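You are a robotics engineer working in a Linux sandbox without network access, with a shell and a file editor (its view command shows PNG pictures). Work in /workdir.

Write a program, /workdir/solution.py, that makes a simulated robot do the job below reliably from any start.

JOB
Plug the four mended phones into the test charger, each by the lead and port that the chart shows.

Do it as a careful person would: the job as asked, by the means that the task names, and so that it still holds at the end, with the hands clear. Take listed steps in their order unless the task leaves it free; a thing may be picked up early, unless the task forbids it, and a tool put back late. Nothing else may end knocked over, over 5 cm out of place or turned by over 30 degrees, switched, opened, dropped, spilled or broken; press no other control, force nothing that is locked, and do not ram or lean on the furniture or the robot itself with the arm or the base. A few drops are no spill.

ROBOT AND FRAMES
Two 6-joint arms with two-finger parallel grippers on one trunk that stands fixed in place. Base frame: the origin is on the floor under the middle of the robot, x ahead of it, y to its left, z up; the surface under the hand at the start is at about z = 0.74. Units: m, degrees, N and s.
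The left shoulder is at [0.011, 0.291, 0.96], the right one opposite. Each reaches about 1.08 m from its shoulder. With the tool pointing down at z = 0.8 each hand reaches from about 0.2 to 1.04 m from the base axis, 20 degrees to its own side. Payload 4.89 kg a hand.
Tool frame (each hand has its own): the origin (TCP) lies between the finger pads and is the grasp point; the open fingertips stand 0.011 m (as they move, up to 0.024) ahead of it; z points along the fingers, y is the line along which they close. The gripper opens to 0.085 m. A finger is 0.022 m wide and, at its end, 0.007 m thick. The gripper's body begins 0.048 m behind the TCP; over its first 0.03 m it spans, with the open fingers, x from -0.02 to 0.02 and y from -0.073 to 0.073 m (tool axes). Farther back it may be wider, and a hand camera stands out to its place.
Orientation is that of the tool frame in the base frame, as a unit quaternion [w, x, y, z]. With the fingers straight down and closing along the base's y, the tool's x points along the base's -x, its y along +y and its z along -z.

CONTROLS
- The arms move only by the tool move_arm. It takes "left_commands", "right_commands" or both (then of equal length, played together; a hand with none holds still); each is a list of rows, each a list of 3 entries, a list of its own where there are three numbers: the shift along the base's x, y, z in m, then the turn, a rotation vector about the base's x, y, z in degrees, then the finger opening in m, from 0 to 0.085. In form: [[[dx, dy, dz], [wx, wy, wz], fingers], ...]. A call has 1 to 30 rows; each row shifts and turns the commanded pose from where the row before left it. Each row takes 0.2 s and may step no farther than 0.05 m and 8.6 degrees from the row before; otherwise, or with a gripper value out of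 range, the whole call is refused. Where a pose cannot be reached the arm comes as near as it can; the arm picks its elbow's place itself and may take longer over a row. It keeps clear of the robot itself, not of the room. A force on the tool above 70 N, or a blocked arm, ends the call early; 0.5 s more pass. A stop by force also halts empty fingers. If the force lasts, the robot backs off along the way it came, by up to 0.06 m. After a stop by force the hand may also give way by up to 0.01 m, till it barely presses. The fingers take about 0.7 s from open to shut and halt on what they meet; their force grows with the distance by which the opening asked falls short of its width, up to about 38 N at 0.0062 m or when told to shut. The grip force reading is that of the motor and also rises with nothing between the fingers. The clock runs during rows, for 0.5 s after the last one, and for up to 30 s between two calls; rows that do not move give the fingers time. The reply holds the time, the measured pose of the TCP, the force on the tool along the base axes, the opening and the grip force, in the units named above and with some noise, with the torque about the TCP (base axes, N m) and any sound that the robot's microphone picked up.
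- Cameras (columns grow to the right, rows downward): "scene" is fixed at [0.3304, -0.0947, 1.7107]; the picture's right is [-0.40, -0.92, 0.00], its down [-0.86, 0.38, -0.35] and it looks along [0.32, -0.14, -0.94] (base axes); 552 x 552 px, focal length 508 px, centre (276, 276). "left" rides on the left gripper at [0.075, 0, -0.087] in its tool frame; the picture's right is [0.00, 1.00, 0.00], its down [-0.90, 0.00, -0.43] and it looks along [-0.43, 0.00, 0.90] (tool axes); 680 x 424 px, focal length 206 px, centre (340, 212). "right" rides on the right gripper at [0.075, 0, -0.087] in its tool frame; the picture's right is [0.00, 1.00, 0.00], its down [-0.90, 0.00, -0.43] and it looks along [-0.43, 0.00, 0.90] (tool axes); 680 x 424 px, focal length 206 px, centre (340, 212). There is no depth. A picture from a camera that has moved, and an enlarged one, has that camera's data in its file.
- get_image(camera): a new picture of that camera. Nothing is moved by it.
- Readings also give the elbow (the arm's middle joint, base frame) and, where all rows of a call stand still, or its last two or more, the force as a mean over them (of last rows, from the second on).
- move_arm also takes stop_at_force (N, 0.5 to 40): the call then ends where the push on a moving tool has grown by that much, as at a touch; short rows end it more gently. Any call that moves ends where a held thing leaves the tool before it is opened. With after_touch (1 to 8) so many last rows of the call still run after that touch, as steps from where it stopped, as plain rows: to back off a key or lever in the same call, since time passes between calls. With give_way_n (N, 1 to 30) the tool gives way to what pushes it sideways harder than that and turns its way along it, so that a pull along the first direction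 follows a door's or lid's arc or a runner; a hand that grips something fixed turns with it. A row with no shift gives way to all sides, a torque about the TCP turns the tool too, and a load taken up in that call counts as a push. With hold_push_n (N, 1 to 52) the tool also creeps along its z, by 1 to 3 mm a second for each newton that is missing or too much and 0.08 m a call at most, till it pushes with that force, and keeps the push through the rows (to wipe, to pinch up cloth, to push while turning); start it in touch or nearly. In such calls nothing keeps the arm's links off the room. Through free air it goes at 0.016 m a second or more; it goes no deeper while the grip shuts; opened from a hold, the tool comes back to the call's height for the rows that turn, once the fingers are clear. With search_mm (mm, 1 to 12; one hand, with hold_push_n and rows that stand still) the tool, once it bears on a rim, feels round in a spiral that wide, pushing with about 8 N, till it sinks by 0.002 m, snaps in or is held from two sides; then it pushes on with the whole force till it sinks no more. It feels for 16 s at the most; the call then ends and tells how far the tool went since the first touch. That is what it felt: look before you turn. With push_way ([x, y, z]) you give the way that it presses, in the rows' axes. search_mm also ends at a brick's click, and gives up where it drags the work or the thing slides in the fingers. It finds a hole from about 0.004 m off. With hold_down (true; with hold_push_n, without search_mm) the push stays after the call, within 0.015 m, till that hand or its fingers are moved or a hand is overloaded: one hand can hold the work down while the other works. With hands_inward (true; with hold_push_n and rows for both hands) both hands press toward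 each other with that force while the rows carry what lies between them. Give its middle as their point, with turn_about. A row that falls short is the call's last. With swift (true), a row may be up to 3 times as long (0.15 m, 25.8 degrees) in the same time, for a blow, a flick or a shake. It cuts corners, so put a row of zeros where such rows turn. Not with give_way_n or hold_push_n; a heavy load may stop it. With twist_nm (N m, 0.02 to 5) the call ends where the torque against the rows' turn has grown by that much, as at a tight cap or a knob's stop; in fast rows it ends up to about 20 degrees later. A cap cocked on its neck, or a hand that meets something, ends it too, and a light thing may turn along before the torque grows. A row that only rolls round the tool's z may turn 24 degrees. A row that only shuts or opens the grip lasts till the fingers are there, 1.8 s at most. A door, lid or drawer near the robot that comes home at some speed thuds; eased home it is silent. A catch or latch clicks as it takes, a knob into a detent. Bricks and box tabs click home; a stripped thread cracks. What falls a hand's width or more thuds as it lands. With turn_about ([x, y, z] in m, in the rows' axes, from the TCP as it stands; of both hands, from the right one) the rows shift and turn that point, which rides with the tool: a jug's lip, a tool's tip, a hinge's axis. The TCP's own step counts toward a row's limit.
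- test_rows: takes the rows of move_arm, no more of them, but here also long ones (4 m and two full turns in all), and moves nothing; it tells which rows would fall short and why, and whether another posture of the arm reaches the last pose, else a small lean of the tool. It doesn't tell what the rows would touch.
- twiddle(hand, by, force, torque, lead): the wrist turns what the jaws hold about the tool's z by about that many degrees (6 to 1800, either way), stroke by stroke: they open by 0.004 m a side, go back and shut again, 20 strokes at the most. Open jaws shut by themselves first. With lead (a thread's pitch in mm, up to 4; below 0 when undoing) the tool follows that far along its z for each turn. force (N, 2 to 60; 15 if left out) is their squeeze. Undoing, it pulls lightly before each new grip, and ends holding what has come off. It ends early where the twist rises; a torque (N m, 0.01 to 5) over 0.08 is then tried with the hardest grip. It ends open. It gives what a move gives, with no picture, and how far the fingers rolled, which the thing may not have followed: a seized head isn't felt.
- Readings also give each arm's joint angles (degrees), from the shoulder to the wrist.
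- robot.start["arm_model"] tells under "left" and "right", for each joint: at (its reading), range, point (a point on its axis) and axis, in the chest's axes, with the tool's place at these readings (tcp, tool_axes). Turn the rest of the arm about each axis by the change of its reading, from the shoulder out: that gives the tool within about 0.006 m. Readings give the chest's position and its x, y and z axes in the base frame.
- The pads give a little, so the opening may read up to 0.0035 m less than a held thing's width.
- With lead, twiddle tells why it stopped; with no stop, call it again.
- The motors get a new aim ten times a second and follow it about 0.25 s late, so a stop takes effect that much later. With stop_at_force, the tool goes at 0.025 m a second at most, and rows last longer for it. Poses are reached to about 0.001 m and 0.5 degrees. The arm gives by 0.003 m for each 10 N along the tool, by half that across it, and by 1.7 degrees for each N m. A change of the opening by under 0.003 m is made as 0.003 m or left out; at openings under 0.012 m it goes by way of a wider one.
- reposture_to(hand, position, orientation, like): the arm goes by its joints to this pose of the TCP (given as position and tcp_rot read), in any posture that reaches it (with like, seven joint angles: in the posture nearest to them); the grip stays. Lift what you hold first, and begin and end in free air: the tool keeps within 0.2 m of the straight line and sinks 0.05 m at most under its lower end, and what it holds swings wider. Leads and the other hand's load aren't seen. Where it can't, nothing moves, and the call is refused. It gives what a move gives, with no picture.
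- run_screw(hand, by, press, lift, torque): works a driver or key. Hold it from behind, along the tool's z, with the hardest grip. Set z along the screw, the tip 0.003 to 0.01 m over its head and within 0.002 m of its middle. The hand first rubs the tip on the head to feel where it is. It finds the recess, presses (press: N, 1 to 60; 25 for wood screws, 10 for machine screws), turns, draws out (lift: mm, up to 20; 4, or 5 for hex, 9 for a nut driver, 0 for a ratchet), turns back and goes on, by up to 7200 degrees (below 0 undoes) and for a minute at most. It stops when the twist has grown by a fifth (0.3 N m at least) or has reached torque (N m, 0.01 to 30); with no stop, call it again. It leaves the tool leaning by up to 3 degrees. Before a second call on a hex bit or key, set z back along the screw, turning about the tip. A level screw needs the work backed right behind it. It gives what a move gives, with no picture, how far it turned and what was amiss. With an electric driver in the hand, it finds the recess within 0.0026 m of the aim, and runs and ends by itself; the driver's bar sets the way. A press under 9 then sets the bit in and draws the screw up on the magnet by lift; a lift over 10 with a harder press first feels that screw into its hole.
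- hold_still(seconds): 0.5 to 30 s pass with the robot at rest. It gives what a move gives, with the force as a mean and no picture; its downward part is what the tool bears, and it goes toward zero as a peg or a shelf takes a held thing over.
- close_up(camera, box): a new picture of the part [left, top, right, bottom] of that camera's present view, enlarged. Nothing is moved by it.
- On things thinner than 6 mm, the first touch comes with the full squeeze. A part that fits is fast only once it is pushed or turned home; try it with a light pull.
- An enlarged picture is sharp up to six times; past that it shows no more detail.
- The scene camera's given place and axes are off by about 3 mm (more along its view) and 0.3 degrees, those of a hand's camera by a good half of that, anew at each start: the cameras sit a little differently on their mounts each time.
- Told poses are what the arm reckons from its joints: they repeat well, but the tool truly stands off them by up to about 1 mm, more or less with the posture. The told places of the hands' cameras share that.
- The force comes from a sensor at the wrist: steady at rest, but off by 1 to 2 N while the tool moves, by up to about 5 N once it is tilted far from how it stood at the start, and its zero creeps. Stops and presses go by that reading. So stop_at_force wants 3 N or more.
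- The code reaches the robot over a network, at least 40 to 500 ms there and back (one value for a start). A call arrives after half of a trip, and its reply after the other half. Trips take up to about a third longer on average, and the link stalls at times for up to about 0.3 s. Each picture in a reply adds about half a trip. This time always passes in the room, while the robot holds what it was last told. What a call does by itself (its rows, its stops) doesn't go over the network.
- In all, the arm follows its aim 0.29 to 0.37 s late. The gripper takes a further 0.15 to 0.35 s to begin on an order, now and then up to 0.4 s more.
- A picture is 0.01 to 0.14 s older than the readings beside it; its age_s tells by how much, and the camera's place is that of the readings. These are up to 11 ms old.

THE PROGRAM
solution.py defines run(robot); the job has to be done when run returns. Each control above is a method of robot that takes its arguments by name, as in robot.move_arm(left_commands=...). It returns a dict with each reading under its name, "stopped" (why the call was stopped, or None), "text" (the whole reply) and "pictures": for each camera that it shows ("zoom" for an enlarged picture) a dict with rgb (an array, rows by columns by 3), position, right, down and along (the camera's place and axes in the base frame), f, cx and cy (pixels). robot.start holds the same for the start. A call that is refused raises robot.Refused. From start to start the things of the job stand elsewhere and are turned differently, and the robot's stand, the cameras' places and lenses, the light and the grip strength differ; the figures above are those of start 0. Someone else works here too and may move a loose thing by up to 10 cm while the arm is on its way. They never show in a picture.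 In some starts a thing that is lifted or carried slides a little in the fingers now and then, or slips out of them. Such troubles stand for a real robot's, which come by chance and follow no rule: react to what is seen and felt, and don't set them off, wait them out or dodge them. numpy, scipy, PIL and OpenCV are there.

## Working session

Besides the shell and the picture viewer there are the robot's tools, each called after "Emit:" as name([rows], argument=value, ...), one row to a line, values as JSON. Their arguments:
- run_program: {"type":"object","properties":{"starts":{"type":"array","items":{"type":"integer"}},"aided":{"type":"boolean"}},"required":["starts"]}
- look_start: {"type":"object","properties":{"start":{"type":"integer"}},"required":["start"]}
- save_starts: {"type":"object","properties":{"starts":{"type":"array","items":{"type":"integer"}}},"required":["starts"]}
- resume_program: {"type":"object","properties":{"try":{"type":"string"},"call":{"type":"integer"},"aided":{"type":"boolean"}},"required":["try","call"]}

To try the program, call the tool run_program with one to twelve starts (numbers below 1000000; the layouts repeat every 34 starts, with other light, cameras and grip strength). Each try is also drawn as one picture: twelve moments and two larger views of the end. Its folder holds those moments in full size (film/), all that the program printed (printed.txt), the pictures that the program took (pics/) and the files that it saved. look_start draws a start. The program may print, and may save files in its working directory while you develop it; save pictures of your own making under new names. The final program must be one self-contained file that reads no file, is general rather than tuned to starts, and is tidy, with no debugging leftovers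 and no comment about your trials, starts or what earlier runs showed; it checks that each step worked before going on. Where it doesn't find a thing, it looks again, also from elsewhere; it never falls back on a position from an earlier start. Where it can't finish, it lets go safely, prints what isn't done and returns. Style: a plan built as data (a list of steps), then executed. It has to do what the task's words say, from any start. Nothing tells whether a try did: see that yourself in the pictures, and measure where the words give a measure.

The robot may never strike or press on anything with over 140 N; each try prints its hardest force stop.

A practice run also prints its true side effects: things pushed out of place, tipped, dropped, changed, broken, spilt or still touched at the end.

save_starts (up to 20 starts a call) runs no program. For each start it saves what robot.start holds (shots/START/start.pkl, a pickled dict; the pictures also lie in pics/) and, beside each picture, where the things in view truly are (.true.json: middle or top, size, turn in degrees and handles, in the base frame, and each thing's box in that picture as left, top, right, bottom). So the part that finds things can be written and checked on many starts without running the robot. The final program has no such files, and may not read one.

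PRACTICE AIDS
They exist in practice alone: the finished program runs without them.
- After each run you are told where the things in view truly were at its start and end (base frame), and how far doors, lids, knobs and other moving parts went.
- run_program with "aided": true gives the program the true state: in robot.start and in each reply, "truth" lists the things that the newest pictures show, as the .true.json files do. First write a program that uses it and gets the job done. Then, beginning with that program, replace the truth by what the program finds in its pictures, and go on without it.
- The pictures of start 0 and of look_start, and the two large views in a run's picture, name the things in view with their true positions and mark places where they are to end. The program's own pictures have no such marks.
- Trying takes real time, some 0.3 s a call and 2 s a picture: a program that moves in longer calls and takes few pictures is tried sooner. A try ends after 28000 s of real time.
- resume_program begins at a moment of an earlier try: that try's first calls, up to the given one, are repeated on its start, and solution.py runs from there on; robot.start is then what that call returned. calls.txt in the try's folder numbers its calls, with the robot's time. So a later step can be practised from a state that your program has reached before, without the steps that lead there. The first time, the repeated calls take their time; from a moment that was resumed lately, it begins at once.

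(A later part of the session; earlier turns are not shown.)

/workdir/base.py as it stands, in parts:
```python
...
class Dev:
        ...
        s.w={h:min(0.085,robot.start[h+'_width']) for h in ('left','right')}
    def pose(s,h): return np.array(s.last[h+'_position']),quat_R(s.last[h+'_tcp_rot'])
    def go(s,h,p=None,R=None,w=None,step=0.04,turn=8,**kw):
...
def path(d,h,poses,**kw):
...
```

View /workdir/tmp/g.png

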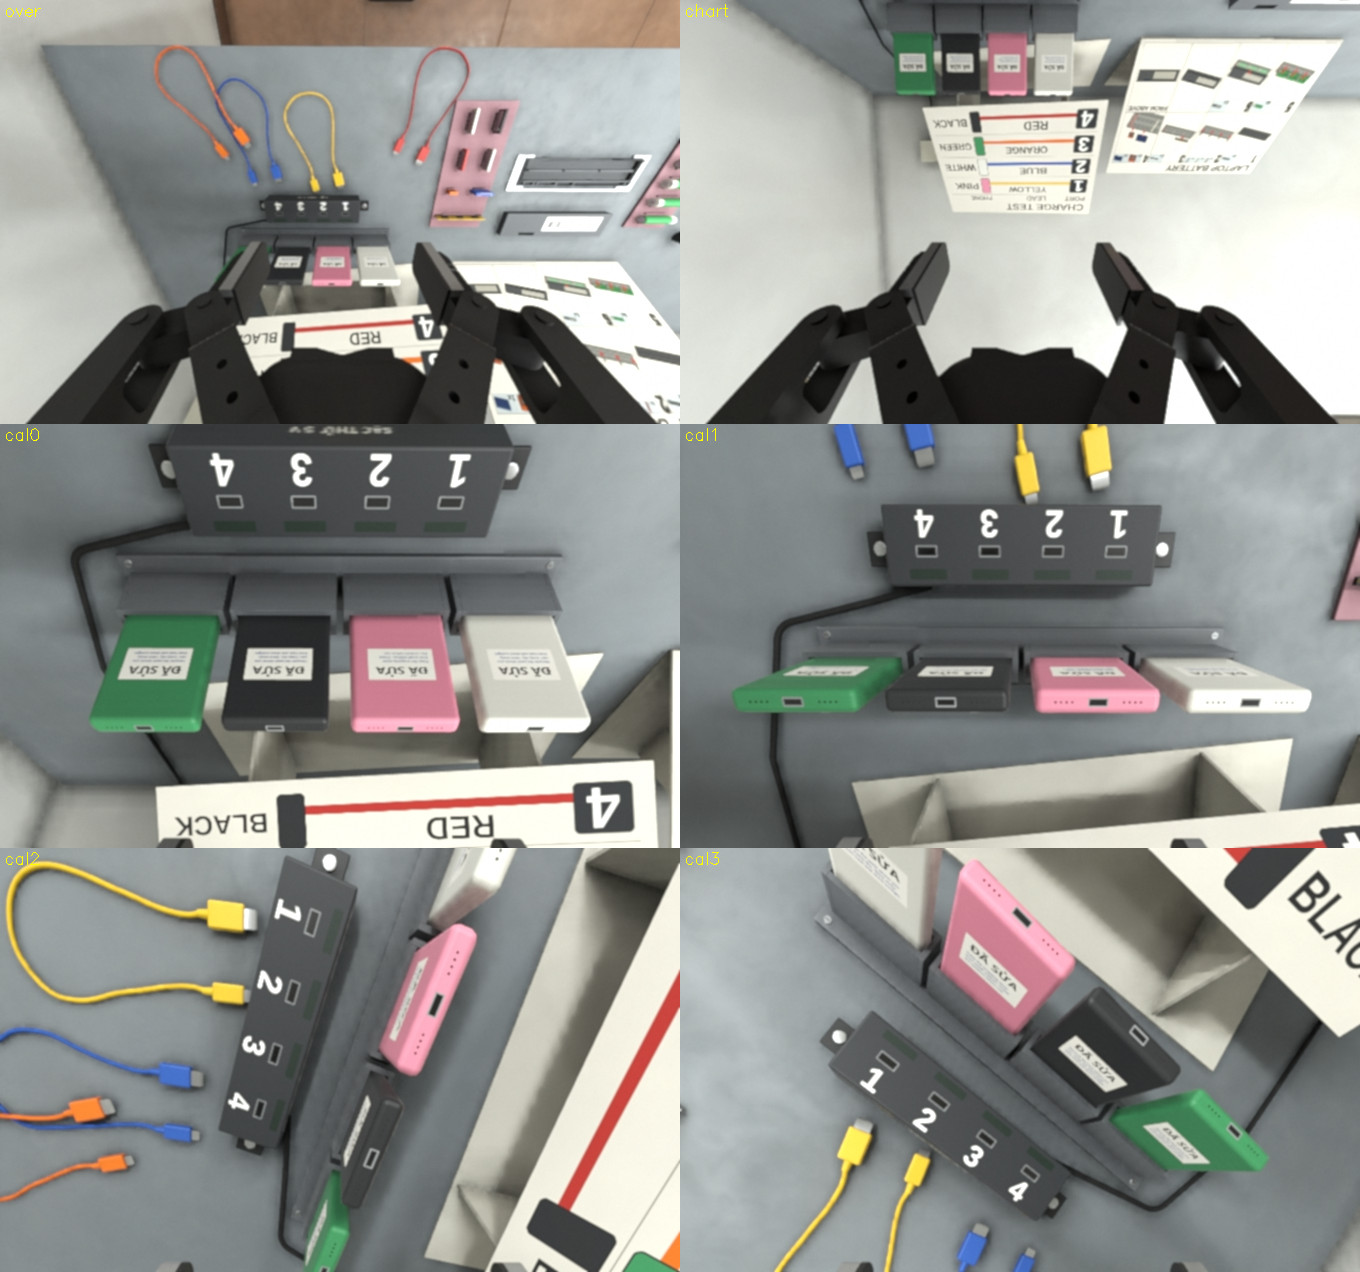

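```bash
cd /workdir; mkdir -p src; cat > src/a_head.py <<'E'
"""Plug four phones into the test charger, each by the lead and port on the chart.

The right hand does the work.  It takes a lying plug with the tool leaning over the cord, so
that a turn of the wrist stands the plug on end above its socket, and pushes it home.  The wide
plug of a lead goes into the charger first, then the slim one into the phone.
"""
from dataclasses import dataclass, field

import cv2
import numpy as np
from scipy import ndimage
from scipy.optimize import least_squares
from scipy.spatial import cKDTree
from scipy.spatial.transform import Rotation

X, Y, Z = np.eye(3)
TABLE_Z = 0.74
LEAD_COLOURS = ("yellow", "blue", "orange", "red")
PHONE_COLOURS = ("pink", "white", "green", "black")

# Sizes of the things, in metres.
CHARGER_SIZE = np.array([0.048, 0.182, 0.036])
PORT_PITCH = 0.044
PORT_BEHIND_MIDDLE = 0.003
PHONE_TOP = 0.146
PHONE_SIZE = np.array([0.014, 0.068, 0.14])
CORD_RADIUS = 0.0018
CORD_LENGTH = 0.29


@dataclass(frozen=True)
class PlugShape:
    """A plug in its own frame: x toward the tip, y across its width, origin mid-body."""
    name: str
    body: tuple
    tip: tuple
    hole: tuple
    sleeve: float = 0.008


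WIDE = PlugShape("wide", body=(0.025, 0.017, 0.009), tip=(0.010, 0.012, 0.0045), hole=(0.0055, 0.013))
SLIM = PlugShape("slim", body=(0.0235, 0.013, 0.008), tip=(0.0065, 0.0083, 0.0026), hole=(0.0035, 0.009))


class Trouble(Exception):
    """A step did not work."""


# ---------------------------------------------------------------- geometry

def unit(v):
    return v / np.linalg.norm(v, axis=-1, keepdims=True)


def turn(axis, degrees):
    return Rotation.from_rotvec(np.radians(degrees) * np.asarray(axis, float)).as_matrix()


def turn_between(first, second):
    """The rotation vector, in degrees about the base axes, from one orientation to another."""
    return np.degrees(Rotation.from_matrix(second @ first.T).as_rotvec())


def tool_frame(yaw, lean, roll=0.0):
    """The tool leaning from straight down toward the heading yaw; at roll 0 its camera is below."""
    return turn(Z, yaw) @ turn(Y, -lean) @ np.diag([-1.0, 1.0, -1.0]) @ turn(Z, roll)


def heading_of(v):
    return np.degrees(np.arctan2(v[1], v[0]))


@dataclass
class Pose:
    p: np.ndarray
    R: np.ndarray

    def __matmul__(self, other):
        return Pose(self.p + self.R @ other.p, self.R @ other.R)

    def inverse(self):
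        return Pose(-self.R.T @ self.p, self.R.T)

    def place(self, local):
        return np.asarray(local, float) @ self.R.T + self.p

    def local(self, points):
        return (np.asarray(points, float) - self.p) @ self.R

    def shifted(self, by):
        return Pose(self.p + by, self.R)

    def nudged(self, change):
        """Moved by six small numbers in its own frame: millimetres, then degrees."""
        return self @ Pose(np.asarray(change[:3]) / 1000, Rotation.from_rotvec(np.radians(change[3:6])).as_matrix())


@dataclass
class Box:
    pose: Pose
    size: np.ndarray

    def distance(self, points):
        beyond = np.abs(self.pose.local(points)) - self.size / 2
        return np.linalg.norm(np.maximum(beyond, 0), axis=-1) + np.minimum(beyond.max(axis=-1), 0)


E
cat > src/b_view.py <<'E'
# ---------------------------------------------------------------- pictures

class View:
    """A picture with its camera; mount corrects the camera's told place (see Pose.nudged)."""

    def __init__(self, picture, mount=np.zeros(6)):
        self.rgb = np.ascontiguousarray(picture["rgb"], dtype=np.uint8)
        axes = np.array([picture["right"], picture["down"], picture["along"]], float).T
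        self.told = Pose(np.array(picture["position"], float), Rotation.from_matrix(axes).as_matrix())
        self.camera = self.told.nudged(mount)
        self.f = float(picture["f"])
        self.centre = np.array([picture["cx"], picture["cy"]], float) - 0.5
        self._labels = None

    def project(self, points):
        local = self.camera.local(points)
        return self.centre + self.f * local[..., :2] / np.maximum(local[..., 2:], 1e-4)

    def rays(self, pixels):
        flat = (np.asarray(pixels, float) - self.centre) / self.f
        return unit(np.concatenate([flat, np.ones_like(flat[..., :1])], axis=-1) @ self.camera.R.T)

    def on_plane(self, pixels, point, normal=Z):
        rays = self.rays(pixels)
        return self.camera.p + rays * ((point - self.camera.p) @ normal / (rays @ normal))[..., None]

    def shows(self, points, margin=0):
        pixels = self.project(points)
        return np.all((pixels >= margin) & (pixels <= np.array(self.rgb.shape[1::-1]) - 1 - margin), axis=-1)

    def sample(self, image, points, how=cv2.INTER_LINEAR):
        """The values of an image of this view at a two-dimensional grid of points."""
        return cv2.remap(image, self.project(points).astype(np.float32), None, how)

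    @property
    def grey(self):
        return self.rgb.mean(axis=2, dtype=np.float32)

    @property
    def labels(self):
        if self._labels is None:
            self._labels = lead_labels(self.rgb)
        return self._labels


def plane_grid(pose, half_x, half_y, step):
    """Points of the plane z = 0 of a pose; rows run along its x, columns along its y."""
    xs, ys = (step * np.arange(-round(half / step), round(half / step) + 1) for half in (half_x, half_y))
    gx, gy = np.meshgrid(xs, ys, indexing="ij")
    return pose.place(np.stack([gx, gy, np.zeros_like(gx)], axis=-1))


def peak(score, grid):
    """The place of a score map's maximum, between the grid's points, and its height."""
    row, column = np.unravel_index(np.argmax(score[1:-1, 1:-1]), np.subtract(score.shape, 2))
    row, column = row + 1, column + 1
    place = grid[row, column].copy()
    for before, after in (((row - 1, column), (row + 1, column)), ((row, column - 1), (row, column + 1))):
        bend = score[before] - 2 * score[row, column] + score[after]
        if bend < 0:
            place += (grid[after] - grid[before]) / 2 * np.clip((score[before] - score[after]) / (2 * bend), -1, 1)
    return place, float(score[row, column])


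E
cat > src/c_fixture.py <<'E'
# ---------------------------------------------------------------- charger, phones and chart

def charger_pattern(step):
    """The charger's top as a grey picture on the grid of plane_grid, about the ports' middle."""
    fine = 0.00025
    half = np.array([0.034, 0.105])
    canvas = np.full((2 * np.round(half / fine) + 1).astype(int), 110, np.uint8)

    def pixel(x, y):
        return int((half[1] - y) / fine), int((half[0] - x) / fine)

    depth, length = CHARGER_SIZE[:2] / 2
    cv2.rectangle(canvas, pixel(depth - PORT_BEHIND_MIDDLE, length), pixel(-depth - PORT_BEHIND_MIDDLE, -length), 50, -1)
    for number in range(1, 5):
        y = (2.5 - number) * PORT_PITCH
        cv2.rectangle(canvas, pixel(0.0033, y + 0.007), pixel(-0.0033, y - 0.007), 150, 4)
        cv2.putText(canvas, str(number), pixel(-0.0235, y + 0.0075), cv2.FONT_HERSHEY_SIMPLEX, 2.9, 255, 12)
    size = (2 * np.round(half / step) + 1).astype(int)
    return cv2.resize(canvas[::-1, ::-1].astype(np.float32), (size[1], size[0]), interpolation=cv2.INTER_AREA)


def find_charger(view):
    """The middle of the row of ports, x away from the numbers; None where it is not in view."""
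    step = 0.0015
    pattern = cv2.GaussianBlur(charger_pattern(step), (0, 0), 0.8)
    rows, columns = np.array(pattern.shape) // 2
    middle = view.on_plane(np.array(view.rgb.shape[1::-1]) * [0.5, 0.4], (TABLE_Z + CHARGER_SIZE[2]) * Z)
    best, best_score = None, 0.55
    for yaw in range(-45, 46, 3):
        frame = Pose(middle, turn(Z, yaw))
        grid = plane_grid(frame, 0.3, 0.42, step)
        score = cv2.matchTemplate(view.sample(view.grey, grid), pattern, cv2.TM_CCOEFF_NORMED)
        place, height = peak(score, grid[rows:, columns:])
        if height > best_score:
            best, best_score = Pose(place, frame.R), height
    return best


def socket_score(view, grid, shape, step):
    """How much each grid point looks like the middle of a dark hole in a light rim."""
    half = np.array(shape.hole) / 2
    offsets = np.abs(plane_grid(Pose(np.zeros(3), np.eye(3)), *(half + 0.002), step)[..., :2])
    outside = (offsets - half).max(axis=-1)
    image = view.sample(view.grey, grid)

    def band(middle, along):
        weight = np.exp(-0.5 * ((outside - middle) / 0.0003) ** 2) * along
        return cv2.filter2D(image, -1, (weight / weight.sum()).astype(np.float32))

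    long_sides = np.argmax(offsets - half, axis=-1) == 0
    contrasts = []
    for side in (long_sides, ~long_sides):
        rim, hole = band(0.0005, side), band(-0.0007, side)
        contrasts.append(np.maximum(rim - hole, 0) / (rim + hole + 30))
    return np.sqrt(contrasts[0] * contrasts[1])


def spot_socket(view, guess, shape, reach=0.005):
    """The pixel of the socket that lies within reach of a guessed pose, or None."""
    if not view.shows(guess.p, margin=15) or unit(view.camera.p - guess.p)[2] < 0.2:
        return None
    step = 0.0002
    border = round(0.009 / step)
    grid = plane_grid(guess, reach + 0.009, reach + 0.009, step)
    score = socket_score(view, grid, shape, step)[border:-border, border:-border]
    place, height = peak(score, grid[border:-border, border:-border])
    inside = np.abs(guess.local(place)).max() < reach - 2 * step
    return view.project(place) if height > 0.06 and inside else None


def find_phone_sockets(views, charger):
    """The four sockets that all views show at the height of a phone's top, from left to right."""
    step = 0.0005
    middle = Pose(charger.place([0.09, 0, PHONE_TOP - CHARGER_SIZE[2]]), charger.R)
    grid = plane_grid(middle, 0.07, 0.24, step)
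    total = sum(np.sqrt(ndimage.maximum_filter(socket_score(view, grid, SLIM, step), size=(11, 9))) for view in views)
    total = cv2.GaussianBlur(total, (0, 0), 2)
    places = []
    for _ in PHONE_COLOURS:
        places.append(peak(total, grid)[0])
        total[np.abs((grid - places[-1]) @ charger.R[:, 1]) < 0.9 * PHONE_SIZE[1]] = 0
    return sorted(places, key=lambda place: -place @ charger.R[:, 1])


def port_places(charger):
    return charger.place([[0, (2.5 - number) * PORT_PITCH, 0] for number in range(1, 5)])


def adjust_fixture(views, charger, phones):
    """Fit the charger, the phones' sockets and the camera's mount to the sockets in all views."""
    mount = np.zeros(6)
    for reach in (0.007, 0.003):
        sightings = []
        for view in views:
            view.camera = view.told.nudged(mount)
            for index, place in enumerate([*port_places(charger), *phones]):
                pixel = spot_socket(view, Pose(place, charger.R), WIDE if index < 4 else SLIM, reach)
                if pixel is not None:
                    sightings.append((view, index, pixel))
        if np.bincount([index for _, index, _ in sightings], minlength=8).min() < 2:
            return None

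        def unpack(v):
            moved = charger.nudged([*v[6:9], 0, 0, v[9]])
            rise = moved.p[2] + PHONE_TOP - CHARGER_SIZE[2] + v[10] / 1000
            return moved, np.column_stack([np.array(phones)[:, :2] + v[11:19].reshape(4, 2) / 1000, np.full(4, rise)])

        def misses(v):
            moved, tops = unpack(v)
            places = np.vstack([port_places(moved), tops])
            for view, slip in zip(views, v[19:].reshape(-1, 3)):
                view.camera = view.told.nudged(v[:6]).shifted(slip / 1000)
            seen = [(view.project(places[index]) - pixel) / 0.35 for view, index, pixel in sightings]
            return np.concatenate([*seen, v[:3] / 2.0, v[3:6] / 0.25, v[10:11] / 0.7, v[19:] / 0.3])

        fit = least_squares(misses, np.r_[mount, np.zeros(13 + 3 * len(views))], loss="soft_l1", diff_step=1e-3)
        mount = fit.x[:6]
        charger, phones = unpack(fit.x)
    if np.median(np.abs(fit.fun[:2 * len(sightings)])) > 2.5:
        return None
    for view in views:
        view.camera = view.told.nudged(mount)
    return charger, phones, mount


E
cat > dev.py <<'E'
import glob,pickle,sys,time,os
src=''.join(open(f).read() for f in sorted(glob.glob('/workdir/src/*.py')))
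exec(compile(src,'src','exec'))
np.set_printoptions(precision=4, suppress=True, linewidth=170)
def LV(run,n,mount=np.zeros(6)): return View(pickle.load(open(f'/workdir/runs/{run}/{n}.pkl','rb'))[0],mount)
E
cat > tmp/t1.py <<'E'
exec(open('/workdir/dev.py').read())
out={}
for run in sorted(os.path.basename(p) for p in glob.glob('runs/008_*')):
    C=pickle.load(open(f'runs/{run}/C.pkl','rb'))
    t=time.time()
    ch=find_charger(LV(run,'over'))
    if ch is None: print(run,'none'); continue
    views=[LV(run,f'cal{k}') for k in range(5)]
    ph=find_phone_sockets(views,ch)
    r=adjust_fixture(views,ch,ph)
    if r is None: print(run,'fail',(ch.p-C)*1000,np.array(ph)-C); continue
    c2,p2,m=r; out[run]=m
    true=C+[[0.078,y,0.11] for y in (0.123,0.041,-0.041,-0.123)]
    print(run,((ch.p-C)*1000).round(1),((c2.p-C)*1000).round(1),round(heading_of(c2.R[:,0]),2),((p2-true)*1000).round(1).tolist(),m.round(2),round(time.time()-t,1))
pickle.dump(out,open('tmp/mounts.pkl','wb'))
E
python3 tmp/t1.py
```

```text
008_start1 none
008_start10 [1.9 0.2 0. ] [ 1.3 -0.7  1.2] 0.13 [[0.1, -0.6, 0.8], [0.4, -0.4, 0.8], [0.6, -0.6, 0.8], [0.8, -0.7, 0.8]] [ 0.33  0.12 -1.88  0.07 -0.08  0.09] 2.5
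008_start12 [-1.6  0.5  0. ] [ 0.3 -0.1  0.3] 0.14 [[-0.9, 0.2, 0.1], [-0.6, 0.3, 0.1], [-0.4, 0.3, 0.1], [-0.1, 0.2, 0.1]] [ 0.29  2.08 -1.31  0.09 -0.11  0.16] 2.1
008_start15 none
008_start20 none
008_start21 fail [ 0.0577 -0.648   0.    ] [[ 0.065   0.1031  0.11  ]
 [ 0.0781  0.0415  0.11  ]
 [ 0.0777 -0.0408  0.11  ]
 [ 0.0775 -0.1236  0.11  ]]
008_start24 fail [-1.0703  0.9198  0.    ] [[ 0.0594  0.1037  0.11  ]
 [ 0.0782  0.0418  0.11  ]
 [ 0.077  -0.0405  0.11  ]
 [ 0.08   -0.1179  0.11  ]]
008_start28 fail [-1.2073 -2.7496  0.    ] [[ 0.0777  0.1218  0.11  ]
 [ 0.0773  0.0411  0.11  ]
 [ 0.1389 -0.0754  0.11  ]
 [ 0.1411 -0.1413  0.11  ]]
008_start3 [ 2.  -0.2  0. ] [1.6 0.3 1.3] 0.07 [[0.4, 0.3, 1.4], [0.4, 0.3, 1.4], [0.4, 0.3, 1.4], [0.5, 0.4, 1.4]] [ 0.55 -1.66 -0.36 -0.12  0.03 -0.07] 2.0
008_start31 fail [-2.511   0.3602  0.    ] [[ 0.0594  0.1044  0.11  ]
 [ 0.0781  0.0417  0.11  ]
 [ 0.077  -0.0401  0.11  ]
 [ 0.0792 -0.117   0.11  ]]
008_start32 [ 0.9 -0.1  0. ] [1.6 0.7 0.7] 0.03 [[0.5, 0.7, 0.8], [0.5, 0.6, 0.8], [0.5, 0.6, 0.8], [71.1, 19.9, 0.8]] [ 1.33  0.41  0.03 -0.01 -0.05 -0.02] 2.2
008_start5 none
```

```bash
cd /workdir; cat > tmp/t2.py <<'E'
exec(open('/workdir/dev.py').read())
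A=[];B=[[],[],[],[]]
for run in ('008_start10','008_start12','008_start3'):
    views=[LV(run,f'cal{k}') for k in range(5)]
    ch=find_charger(LV(run,'over')); ch,ph,m=adjust_fixture(views,ch,find_phone_sockets(views,ch))
    g=plane_grid(ch,0.034,0.11,0.0002)
    for v in views[1:4]: A.append(v.sample(v.rgb,g)[::-1,::-1])
    for k in range(4):
        g=plane_grid(Pose(ph[k],ch.R),0.01,0.0375,0.0001)
        B[k].append(views[1].sample(views[1].rgb,g)[::-1,::-1])
A=np.median(A,0).astype(np.uint8); B=[np.mean(b,0).astype(np.uint8) for b in B]
print(A.shape,B[0].shape)
for k in range(4):
    print(k,'x',B[k][60:141:3,365:386].mean((1,2)).round().astype(int)); print('  y',B[k][95:106,305:446:5].mean((0,2)).round().astype(int))
print('x',A[145:196,430:450].mean((1,2)).round().astype(int)); print('y',A[165:176,395:486:2].mean((0,2)).round().astype(int))
P=cv2.cvtColor(cv2.resize(charger_pattern(0.0005)[::-1,::-1],None,fx=2.5,fy=2.5).astype(np.uint8),cv2.COLOR_GRAY2RGB)
G=np.zeros((341+345+402,1502,3),np.uint8); G[:341,:1101]=A; G[341:341+P.shape[0],25:25+P.shape[1]]=P
G[686:]=np.vstack([np.hstack(B[:2]),np.hstack(B[2:])])
cv2.imwrite('tmp/g.png',G[:,:,::-1])
E
python3 tmp/t2.py
```

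```text
(341, 1101, 3) (201, 751, 3)
0 x [206 211 217 219 219 205 185 156 118  85  60  56  56  57  58  58  56  53  64  87 126 168 192 212 223 231 232]
  y [226 227 228 215 181 122  79  60  58  58  58  58  58  58  57  57  58  58  58  57  57  55  54  70 121 175 214 225 226]
1 x [156 160 164 169 171 171 167 153 116  74  51  42  43  44  44  44  41  41  47  73 119 154 167 167 173 177 180]
  y [176 176 175 173 159 103  57  42  44  44  44  44  44  44  43  44  44  45  45  45  45  44  41  56 116 157 173 174 173]
2 x [ 44  44  44  53  67 108 152 142 116  78  47  37  34  36  37  36  34  31  48  71 120 165 134 101  73  56  54]
  y [ 53  51  61 120 134  77  39  34  36  36  36  36  36  36  36  36  36  37  36  36  36  34  39  78 135 114  64  49  52]
3 x [ 82  82  83  86  94 111 124 126 109  73  49  42  38  40  41  40  39  39  44  69 107 129 125 108  96  89  89]
  y [ 87  87  95 119 111  60  38  38  40  40  40  40  40  39  40  41  40  40  40  40  39  39  44  81 124 104  88  85  84]
x [ 65  64  65  66  69  77  88 102 119 127 124 110  90  69  54  45  39  36  36  37  38  39  39  39  39  39  39  39  39  39  39  39  38  39  40  43  52  63  81 103 118 124
 119 111  94  82  71  66  65  65  65]
y [ 67  66  66  76 103 128 109  72  45  38  38  39  40  39  39  39  39  39  39  39  39  39  39  39  39  39  39  38  38  38  38  37  37  38  38  36  36  43  66 104 129 113
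  83  65  63  64]
```

View /workdir/tmp/g.png

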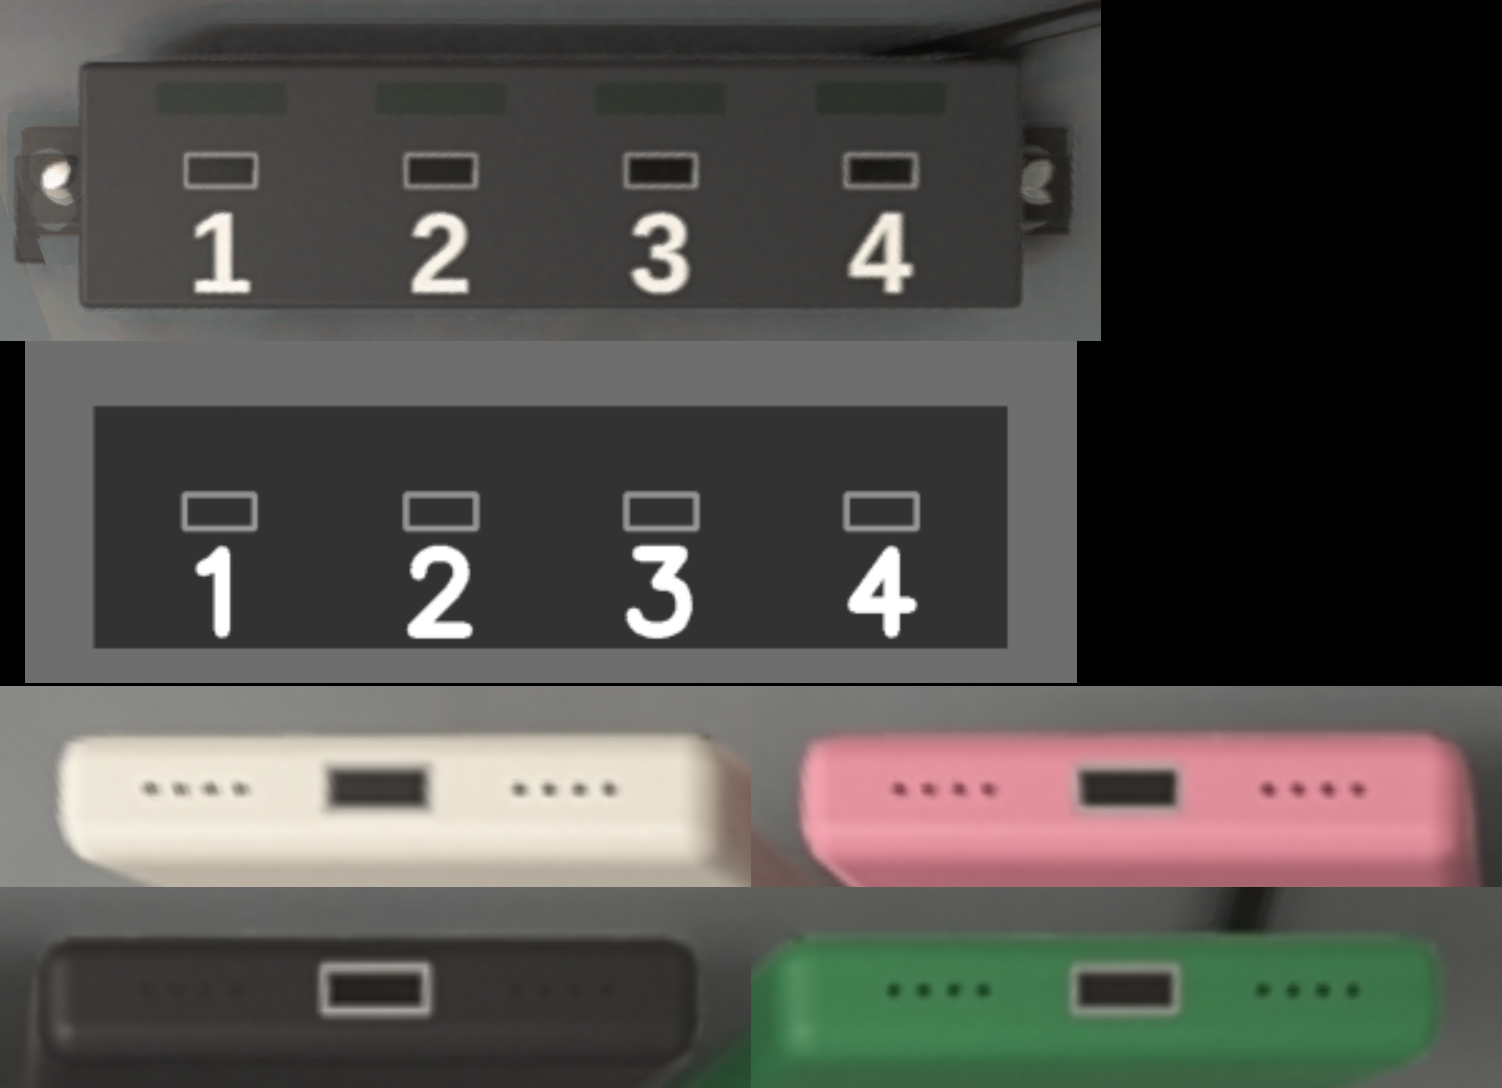

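```bash
cd /workdir; python3 - <<'E'
import re
p='src/a_head.py'; s=open(p).read()
s=s.replace("[0.048, 0.182, 0.036]","[0.049, 0.188, 0.036]").replace("hole=(0.0055, 0.013)","hole=(0.0056, 0.0132)").replace("hole=(0.0035, 0.009)","hole=(0.0037, 0.0094)")
open(p,'w').write(s)
p='src/c_fixture.py'; s=open(p).read()
s=s.replace("pixel(-0.0235, y + 0.0075), cv2.FONT_HERSHEY_SIMPLEX, 2.9, 255, 12)","pixel(-0.023, y + 0.0065), cv2.FONT_HERSHEY_SIMPLEX, 2.55, 255, 11)")
a=s.index("def socket_score"); b=s.index("def spot_socket")
s=s[:a]+'''def socket_contrasts(view, grid, shape, step):
    """For each grid point as a socket's middle: by how much each side of the rim outshines the hole."""
    half = np.array(shape.hole) / 2
    offsets = plane_grid(Pose(np.zeros(3), np.eye(3)), *(half + 0.002), step)[..., :2]
    beyond = np.abs(offsets) - half
    image = view.sample(view.grey, grid)

    def band(middle, side):
        weight = np.exp(-0.5 * ((beyond.max(axis=-1) - middle) / 0.0003) ** 2) * side
        return cv2.filter2D(image, -1, (weight / weight.sum()).astype(np.float32))

    contrasts = []
    for axis in (0, 1):
        for sign in (-1, 1):
            side = (np.argmax(beyond, axis=-1) == axis) & (sign * offsets[..., axis] > 0)
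            rim, hole = band(0.0005, side), band(-0.0008, side)
            contrasts.append(np.maximum(rim - hole, 0) / (rim + hole + 30))
    return np.array(contrasts)


def socket_score(view, grid, shape, step):
    return np.prod(socket_contrasts(view, grid, shape, step), axis=0) ** 0.25


'''+s[b:]
s=s.replace("best, best_score = None, 0.55","best, best_score = None, 0.45").replace("            best, best_score = Pose(place, frame.R), height\n    return best","            best, best_score = Pose(place, frame.R), height\n    print(round(best_score,2),end=' ')\n    return best")
s=s.replace("total = sum(np.sqrt(ndimage.maximum_filter(socket_score(view, grid, SLIM, step), size=(11, 9))) for view in views)","total = sum(np.minimum(ndimage.maximum_filter(socket_score(view, grid, SLIM, step), size=(13, 13)), 0.2) for view in views)")
open(p,'w').write(s)
E
python3 tmp/t1.py
```

```text
0.54 008_start1 [2.8 2.4 0. ] [0.4 0.1 0.5] 0.09 [[-0.5, 0.2, 0.2], [-0.5, 0.1, 0.2], [-0.4, 0.1, 0.2], [-0.3, 0.1, 0.2]] [-1.51 -1.01 -0.97  0.16 -0.04 -0.21] 2.9
0.62 008_start10 [2.1 0.2 0. ] [ 1.3 -0.7  1.2] 0.12 [[0.1, -0.6, 0.8], [0.4, -0.5, 0.8], [0.6, -0.6, 0.8], [0.8, -0.6, 0.8]] [ 0.33  0.12 -1.86  0.07 -0.08  0.09] 2.9
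0.59 008_start12 [-1.3  0.4  0. ] [ 0.3 -0.1  0.3] 0.13 [[-0.9, 0.2, 0.1], [-0.6, 0.3, 0.1], [-0.4, 0.3, 0.1], [-0.1, 0.2, 0.1]] [ 0.3   2.07 -1.32  0.09 -0.12  0.17] 2.8
0.52 008_start15 [ 2.6 -0.   0. ] [1.2 0.4 0.3] 0.02 [[0.2, 0.5, 0.2], [0.3, 0.4, 0.2], [0.3, 0.4, 0.2], [0.3, 0.4, 0.2]] [ 1.31 -0.54  2.16  0.15 -0.11 -0.  ] 2.8
0.55 008_start20 [ 0.5 -0.7  0. ] [1.1 0.1 0.6] -0.01 [[0.0, 0.1, 0.6], [0.1, 0.1, 0.6], [0.1, 0.1, 0.6], [0.0, 0.1, 0.6]] [ 0.06 -0.36 -1.02 -0.13  0.07 -0.05] 2.7
0.58 008_start21 [ 0.1 -0.6  0. ] [0.5 0.4 0.9] -0.08 [[-0.3, 0.4, 0.7], [-0.3, 0.3, 0.7], [-0.4, 0.3, 0.7], [-0.6, 0.3, 0.7]] [-0.95  0.51 -0.04  0.04  0.18 -0.12] 2.8
0.68 008_start24 [-0.8  0.8  0. ] [1.3 0.3 0.1] -0.08 [[0.3, 0.1, 0.2], [0.2, 0.1, 0.2], [0.1, 0.1, 0.2], [76.8, -0.6, 0.2]] [-0.43  1.97  1.72 -0.01 -0.07 -0.08] 3.7
0.71 008_start28 fail [-0.9475 -2.6672  0.    ] [[ 0.0776  0.1196  0.11  ]
 [ 0.0773  0.0413  0.11  ]
 [ 0.1381 -0.076   0.11  ]
 [ 0.1411 -0.1424  0.11  ]]
0.69 008_start3 [ 2.2 -0.2  0. ] [1.6 0.3 1.3] 0.07 [[0.4, 0.3, 1.4], [0.4, 0.3, 1.4], [0.4, 0.3, 1.4], [0.5, 0.4, 1.4]] [ 0.55 -1.65 -0.36 -0.12  0.03 -0.07] 2.9
0.59 008_start31 [-2.3  0.3  0. ] [1.4 0.5 0.8] -0.01 [[0.4, 0.4, 0.8], [0.4, 0.3, 0.8], [0.3, 0.3, 0.8], [0.3, 0.4, 0.8]] [-0.52  2.27 -0.12 -0.15  0.07 -0.02] 2.7
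0.56 008_start32 [ 1.1 -0.2  0. ] [1.6 0.8 0.6] -0.03 [[0.3, 0.6, 1.0], [0.2, 0.6, 1.0], [67.8, 9.0, 1.0], [70.6, 19.8, 1.0]] [ 1.69 -0.17 -0.22 -0.12 -0.13  0.  ] 2.7
0.5 008_start5 [ 1.5 -0.3  0. ] [ 0.7  0.2 -0.7] 0.01 [[-0.3, 0.3, -0.8], [-0.2, 0.4, -0.8], [-0.1, 0.4, -0.8], [-0.0, 0.4, -0.8]] [ 0.91 -2.19 -1.23 -0.16 -0.04  0.08] 2.6
```

```bash
cd /workdir; python3 - <<'E'
p='src/a_head.py'; s=open(p).read()
s=s.replace("PHONE_TOP = 0.146\n","PHONE_TOP = 0.146\nRACK_PITCH = 0.082\n")
open(p,'w').write(s)
p='src/c_fixture.py'; s=open(p).read()
a=s.index("def find_phone_sockets"); b=s.index("def port_places")
s=s[:a]+'''def find_phone_sockets(views, charger):
    """The row of four sockets that the views show at the height of a phone's top, from left to right."""
    step = 0.0005
    middle = Pose(charger.place([0.09, 0, PHONE_TOP - CHARGER_SIZE[2]]), charger.R)
    grid = plane_grid(middle, 0.06, 0.22, step)
    total = sum(np.minimum(ndimage.maximum_filter(socket_score(view, grid, SLIM, step), size=13), 0.2) for view in views)
    total = cv2.GaussianBlur(total, (0, 0), 2)
    pitch = round(RACK_PITCH / step)
    width = total.shape[1] - 3 * pitch
    rightmost, _ = peak(sum(np.sqrt(total[:, slot * pitch:slot * pitch + width]) for slot in range(4)), grid)
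    return np.array([rightmost + slot * RACK_PITCH * charger.R[:, 1] for slot in (3, 2, 1, 0)])


'''+s[b:]
a=s.index("def charger_pattern"); b=s.index("def find_charger")
s=s[:a]+'''def charger_pattern(step):
    """The charger's top as a grey picture on the grid of plane_grid, about the ports' middle."""
    fine = 0.00025
    half = np.array([0.0255, 0.093])
    canvas = np.zeros((2 * np.round(half / fine) + 1).astype(int), np.uint8)

    def pixel(x, y):
        return int((half[1] - y) / fine), int((half[0] - x) / fine)

    for number in range(1, 5):
        y = (2.5 - number) * PORT_PITCH
        cv2.rectangle(canvas, pixel(0.0032, y + 0.007), pixel(-0.0032, y - 0.007), 90, 3)
        cv2.putText(canvas, str(number), pixel(-0.023, y + 0.0065), cv2.FONT_HERSHEY_SIMPLEX, 2.55, 255, 11)
    pattern = cv2.GaussianBlur(canvas[::-1, ::-1].astype(np.float32), (0, 0), step / fine)
    skip = round(step / fine)
    return pattern[::skip, ::skip]


'''+s[b:]
s=s.replace("pattern = cv2.GaussianBlur(charger_pattern(step), (0, 0), 0.8)","pattern = charger_pattern(step)")
s=s.replace("cv2.matchTemplate(view.sample(view.grey, grid), pattern, cv2.TM_CCOEFF_NORMED)","cv2.matchTemplate(view.sample(whiteness, grid), pattern[:-4], cv2.TM_CCOEFF_NORMED)")
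s=s.replace("    best, best_score = None","    whiteness = view.rgb.min(axis=2).astype(np.float32)\n    best, best_score = None")
s=s.replace("        place, height = peak(score, grid[rows:, columns:])\n","        place, height = peak(score, grid[rows:, columns:])\n        if DBG is not None: DBG.append((score,grid[rows:, columns:]))\n")
open(p,'w').write(s)
E
cat > tmp/t2.py <<'E'
exec(open('/workdir/dev.py').read())
for run in sorted(os.path.basename(p) for p in glob.glob('runs/008_*')):
    C=pickle.load(open(f'runs/{run}/C.pkl','rb'))
    for n in ('over','over2','scene'):
        DBG=[]
        v=LV(run,n) if n!='scene' else View(pickle.load(open(f'shots/{run[9:]}/start.pkl','rb'))['pictures']['scene'])
        ch=find_charger(v)
        print(round(max((s*(np.linalg.norm(g[:s.shape[0],:s.shape[1]]-C,axis=-1)>0.02)).max() for s,g in DBG),2),ch and ((ch.p-C)*1000).round(0),end=' | ')
    print()
E
python3 tmp/t2.py; sed -i 's/^out={}/out={};DBG=None/' tmp/t1.py; python3 tmp/t1.py
```

```text
0.88 0.61 [3. 3. 0.] | 0.83 0.54 [2. 2. 0.] | 0.8 0.47 [-4. -4.  0.] | 
0.92 0.63 [2. 0. 0.] | 0.84 0.57 [2. 0. 0.] | 0.89 0.53 [5. 5. 0.] | 
0.9 0.6 [-1.  0.  0.] | 0.83 0.53 [-2.  0.  0.] | 0.89 0.59 [ 0.  3. -0.] | 
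0.89 0.61 [3. 0. 0.] | 0.86 0.56 [ 3. -0.  0.] | 0.8 0.47 [-1. -3.  0.] | 
0.87 0.61 [ 1. -1.  0.] | 0.79 0.52 [ 1. -1.  0.] | 0.79 0.51 [1. 6. 0.] | 
0.86 0.66 [ 0. -1.  0.] | 0.88 0.64 [ 0. -0.  0.] | 0.89 0.54 [-4. -5.  0.] | 
0.89 0.56 [-1.  1.  0.] | 0.83 0.51 [-1.  1.  0.] | 0.8 0.51 [-3.  3.  0.] | 
0.81 0.57 [-1. -3.  0.] | 0.74 0.53 [-1. -3.  0.] | 0.92 0.57 [5. 0. 0.] | 
0.85 0.56 [ 2. -0.  0.] | 0.8 0.51 [ 2. -0.  0.] | 0.9 0.63 [-6. -3.  0.] | 
0.92 0.61 [-2.  0.  0.] | 0.87 0.58 [-2.  0.  0.] | 0.79 0.45 [2. 5. 0.] | 
0.9 0.63 [ 1. -0.  0.] | 0.87 0.56 [ 1. -0.  0.] | 0.89 0.62 [ 5. -5.  0.] | 
0.82 0.57 [ 1. -0.  0.] | 0.75 0.5 [ 1. -1.  0.] | 0.82 0.47 [-0.  1.  0.] | 
0.88 008_start1 [2.9 2.5 0. ] [0.4 0.1 0.5] 0.09 [[-0.5, 0.2, 0.2], [-0.5, 0.1, 0.2], [-0.4, 0.1, 0.2], [-0.3, 0.1, 0.2]] [-1.51 -1.01 -0.97  0.16 -0.04 -0.21] 2.4
0.92 008_start10 [2.3 0.3 0. ] [ 1.3 -0.7  1.2] 0.12 [[0.1, -0.6, 0.8], [0.4, -0.5, 0.8], [0.6, -0.6, 0.8], [0.8, -0.6, 0.8]] [ 0.33  0.12 -1.86  0.07 -0.08  0.09] 2.5
0.9 008_start12 [-1.1  0.4  0. ] [ 0.3 -0.1  0.3] 0.13 [[-0.9, 0.2, 0.1], [-0.6, 0.3, 0.1], [-0.4, 0.3, 0.1], [-0.1, 0.2, 0.1]] [ 0.3   2.07 -1.32  0.09 -0.12  0.17] 2.4
0.89 008_start15 [2.8 0.1 0. ] [1.2 0.4 0.3] 0.03 [[0.2, 0.5, 0.2], [0.3, 0.4, 0.2], [0.3, 0.4, 0.2], [0.3, 0.4, 0.2]] [ 1.31 -0.54  2.16  0.15 -0.11 -0.  ] 2.5
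0.87 008_start20 [ 0.8 -0.7  0. ] [1.1 0.1 0.6] -0.01 [[0.0, 0.1, 0.6], [0.1, 0.1, 0.6], [0.1, 0.1, 0.6], [0.0, 0.1, 0.6]] [ 0.06 -0.36 -1.02 -0.13  0.07 -0.05] 2.4
0.86 008_start21 [ 0.4 -0.5  0. ] [0.5 0.4 0.9] -0.08 [[-0.3, 0.4, 0.7], [-0.3, 0.3, 0.7], [-0.4, 0.3, 0.7], [-0.6, 0.3, 0.7]] [-0.95  0.51 -0.04  0.04  0.18 -0.12] 2.4
0.89 008_start24 [-0.9  0.9  0. ] [1.3 0.2 0.1] -0.02 [[0.2, 0.2, 0.1], [0.2, 0.1, 0.1], [0.2, 0.1, 0.1], [0.1, 0.2, 0.1]] [-0.78  1.98  1.71 -0.01  0.01 -0.11] 2.4
0.81 008_start28 [-1.1 -2.6  0. ] [0.6 0.2 0.9] 0.03 [[-0.4, 0.3, 0.8], [-0.3, 0.2, 0.8], [-0.3, 0.2, 0.8], [-0.2, 0.2, 0.8]] [ 1.63  2.16  2.    0.14  0.11 -0.02] 2.4
0.85 008_start3 [ 2.2 -0.1  0. ] [1.6 0.3 1.3] 0.07 [[0.4, 0.3, 1.4], [0.4, 0.3, 1.4], [0.4, 0.3, 1.4], [0.5, 0.4, 1.4]] [ 0.55 -1.65 -0.36 -0.12  0.03 -0.07] 2.4
0.92 008_start31 [-2.2  0.3  0. ] [1.4 0.5 0.8] -0.01 [[0.4, 0.4, 0.8], [0.4, 0.3, 0.8], [0.3, 0.3, 0.8], [0.3, 0.4, 0.8]] [-0.52  2.27 -0.12 -0.15  0.07 -0.02] 2.4
0.9 008_start32 [ 1.1 -0.1  0. ] [1.6 0.7 0.7] 0.08 [[0.4, 0.8, 0.8], [0.5, 0.6, 0.8], [0.5, 0.6, 0.8], [0.6, 0.7, 0.8]] [ 1.01  0.42  0.04 -0.01  0.02 -0.04] 2.3
0.82 008_start5 [ 1.4 -0.3  0. ] [ 0.7  0.2 -0.7] 0.01 [[-0.3, 0.3, -0.8], [-0.2, 0.4, -0.8], [-0.1, 0.4, -0.8], [-0.0, 0.4, -0.8]] [ 0.91 -2.19 -1.23 -0.16 -0.04  0.08] 2.4
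```

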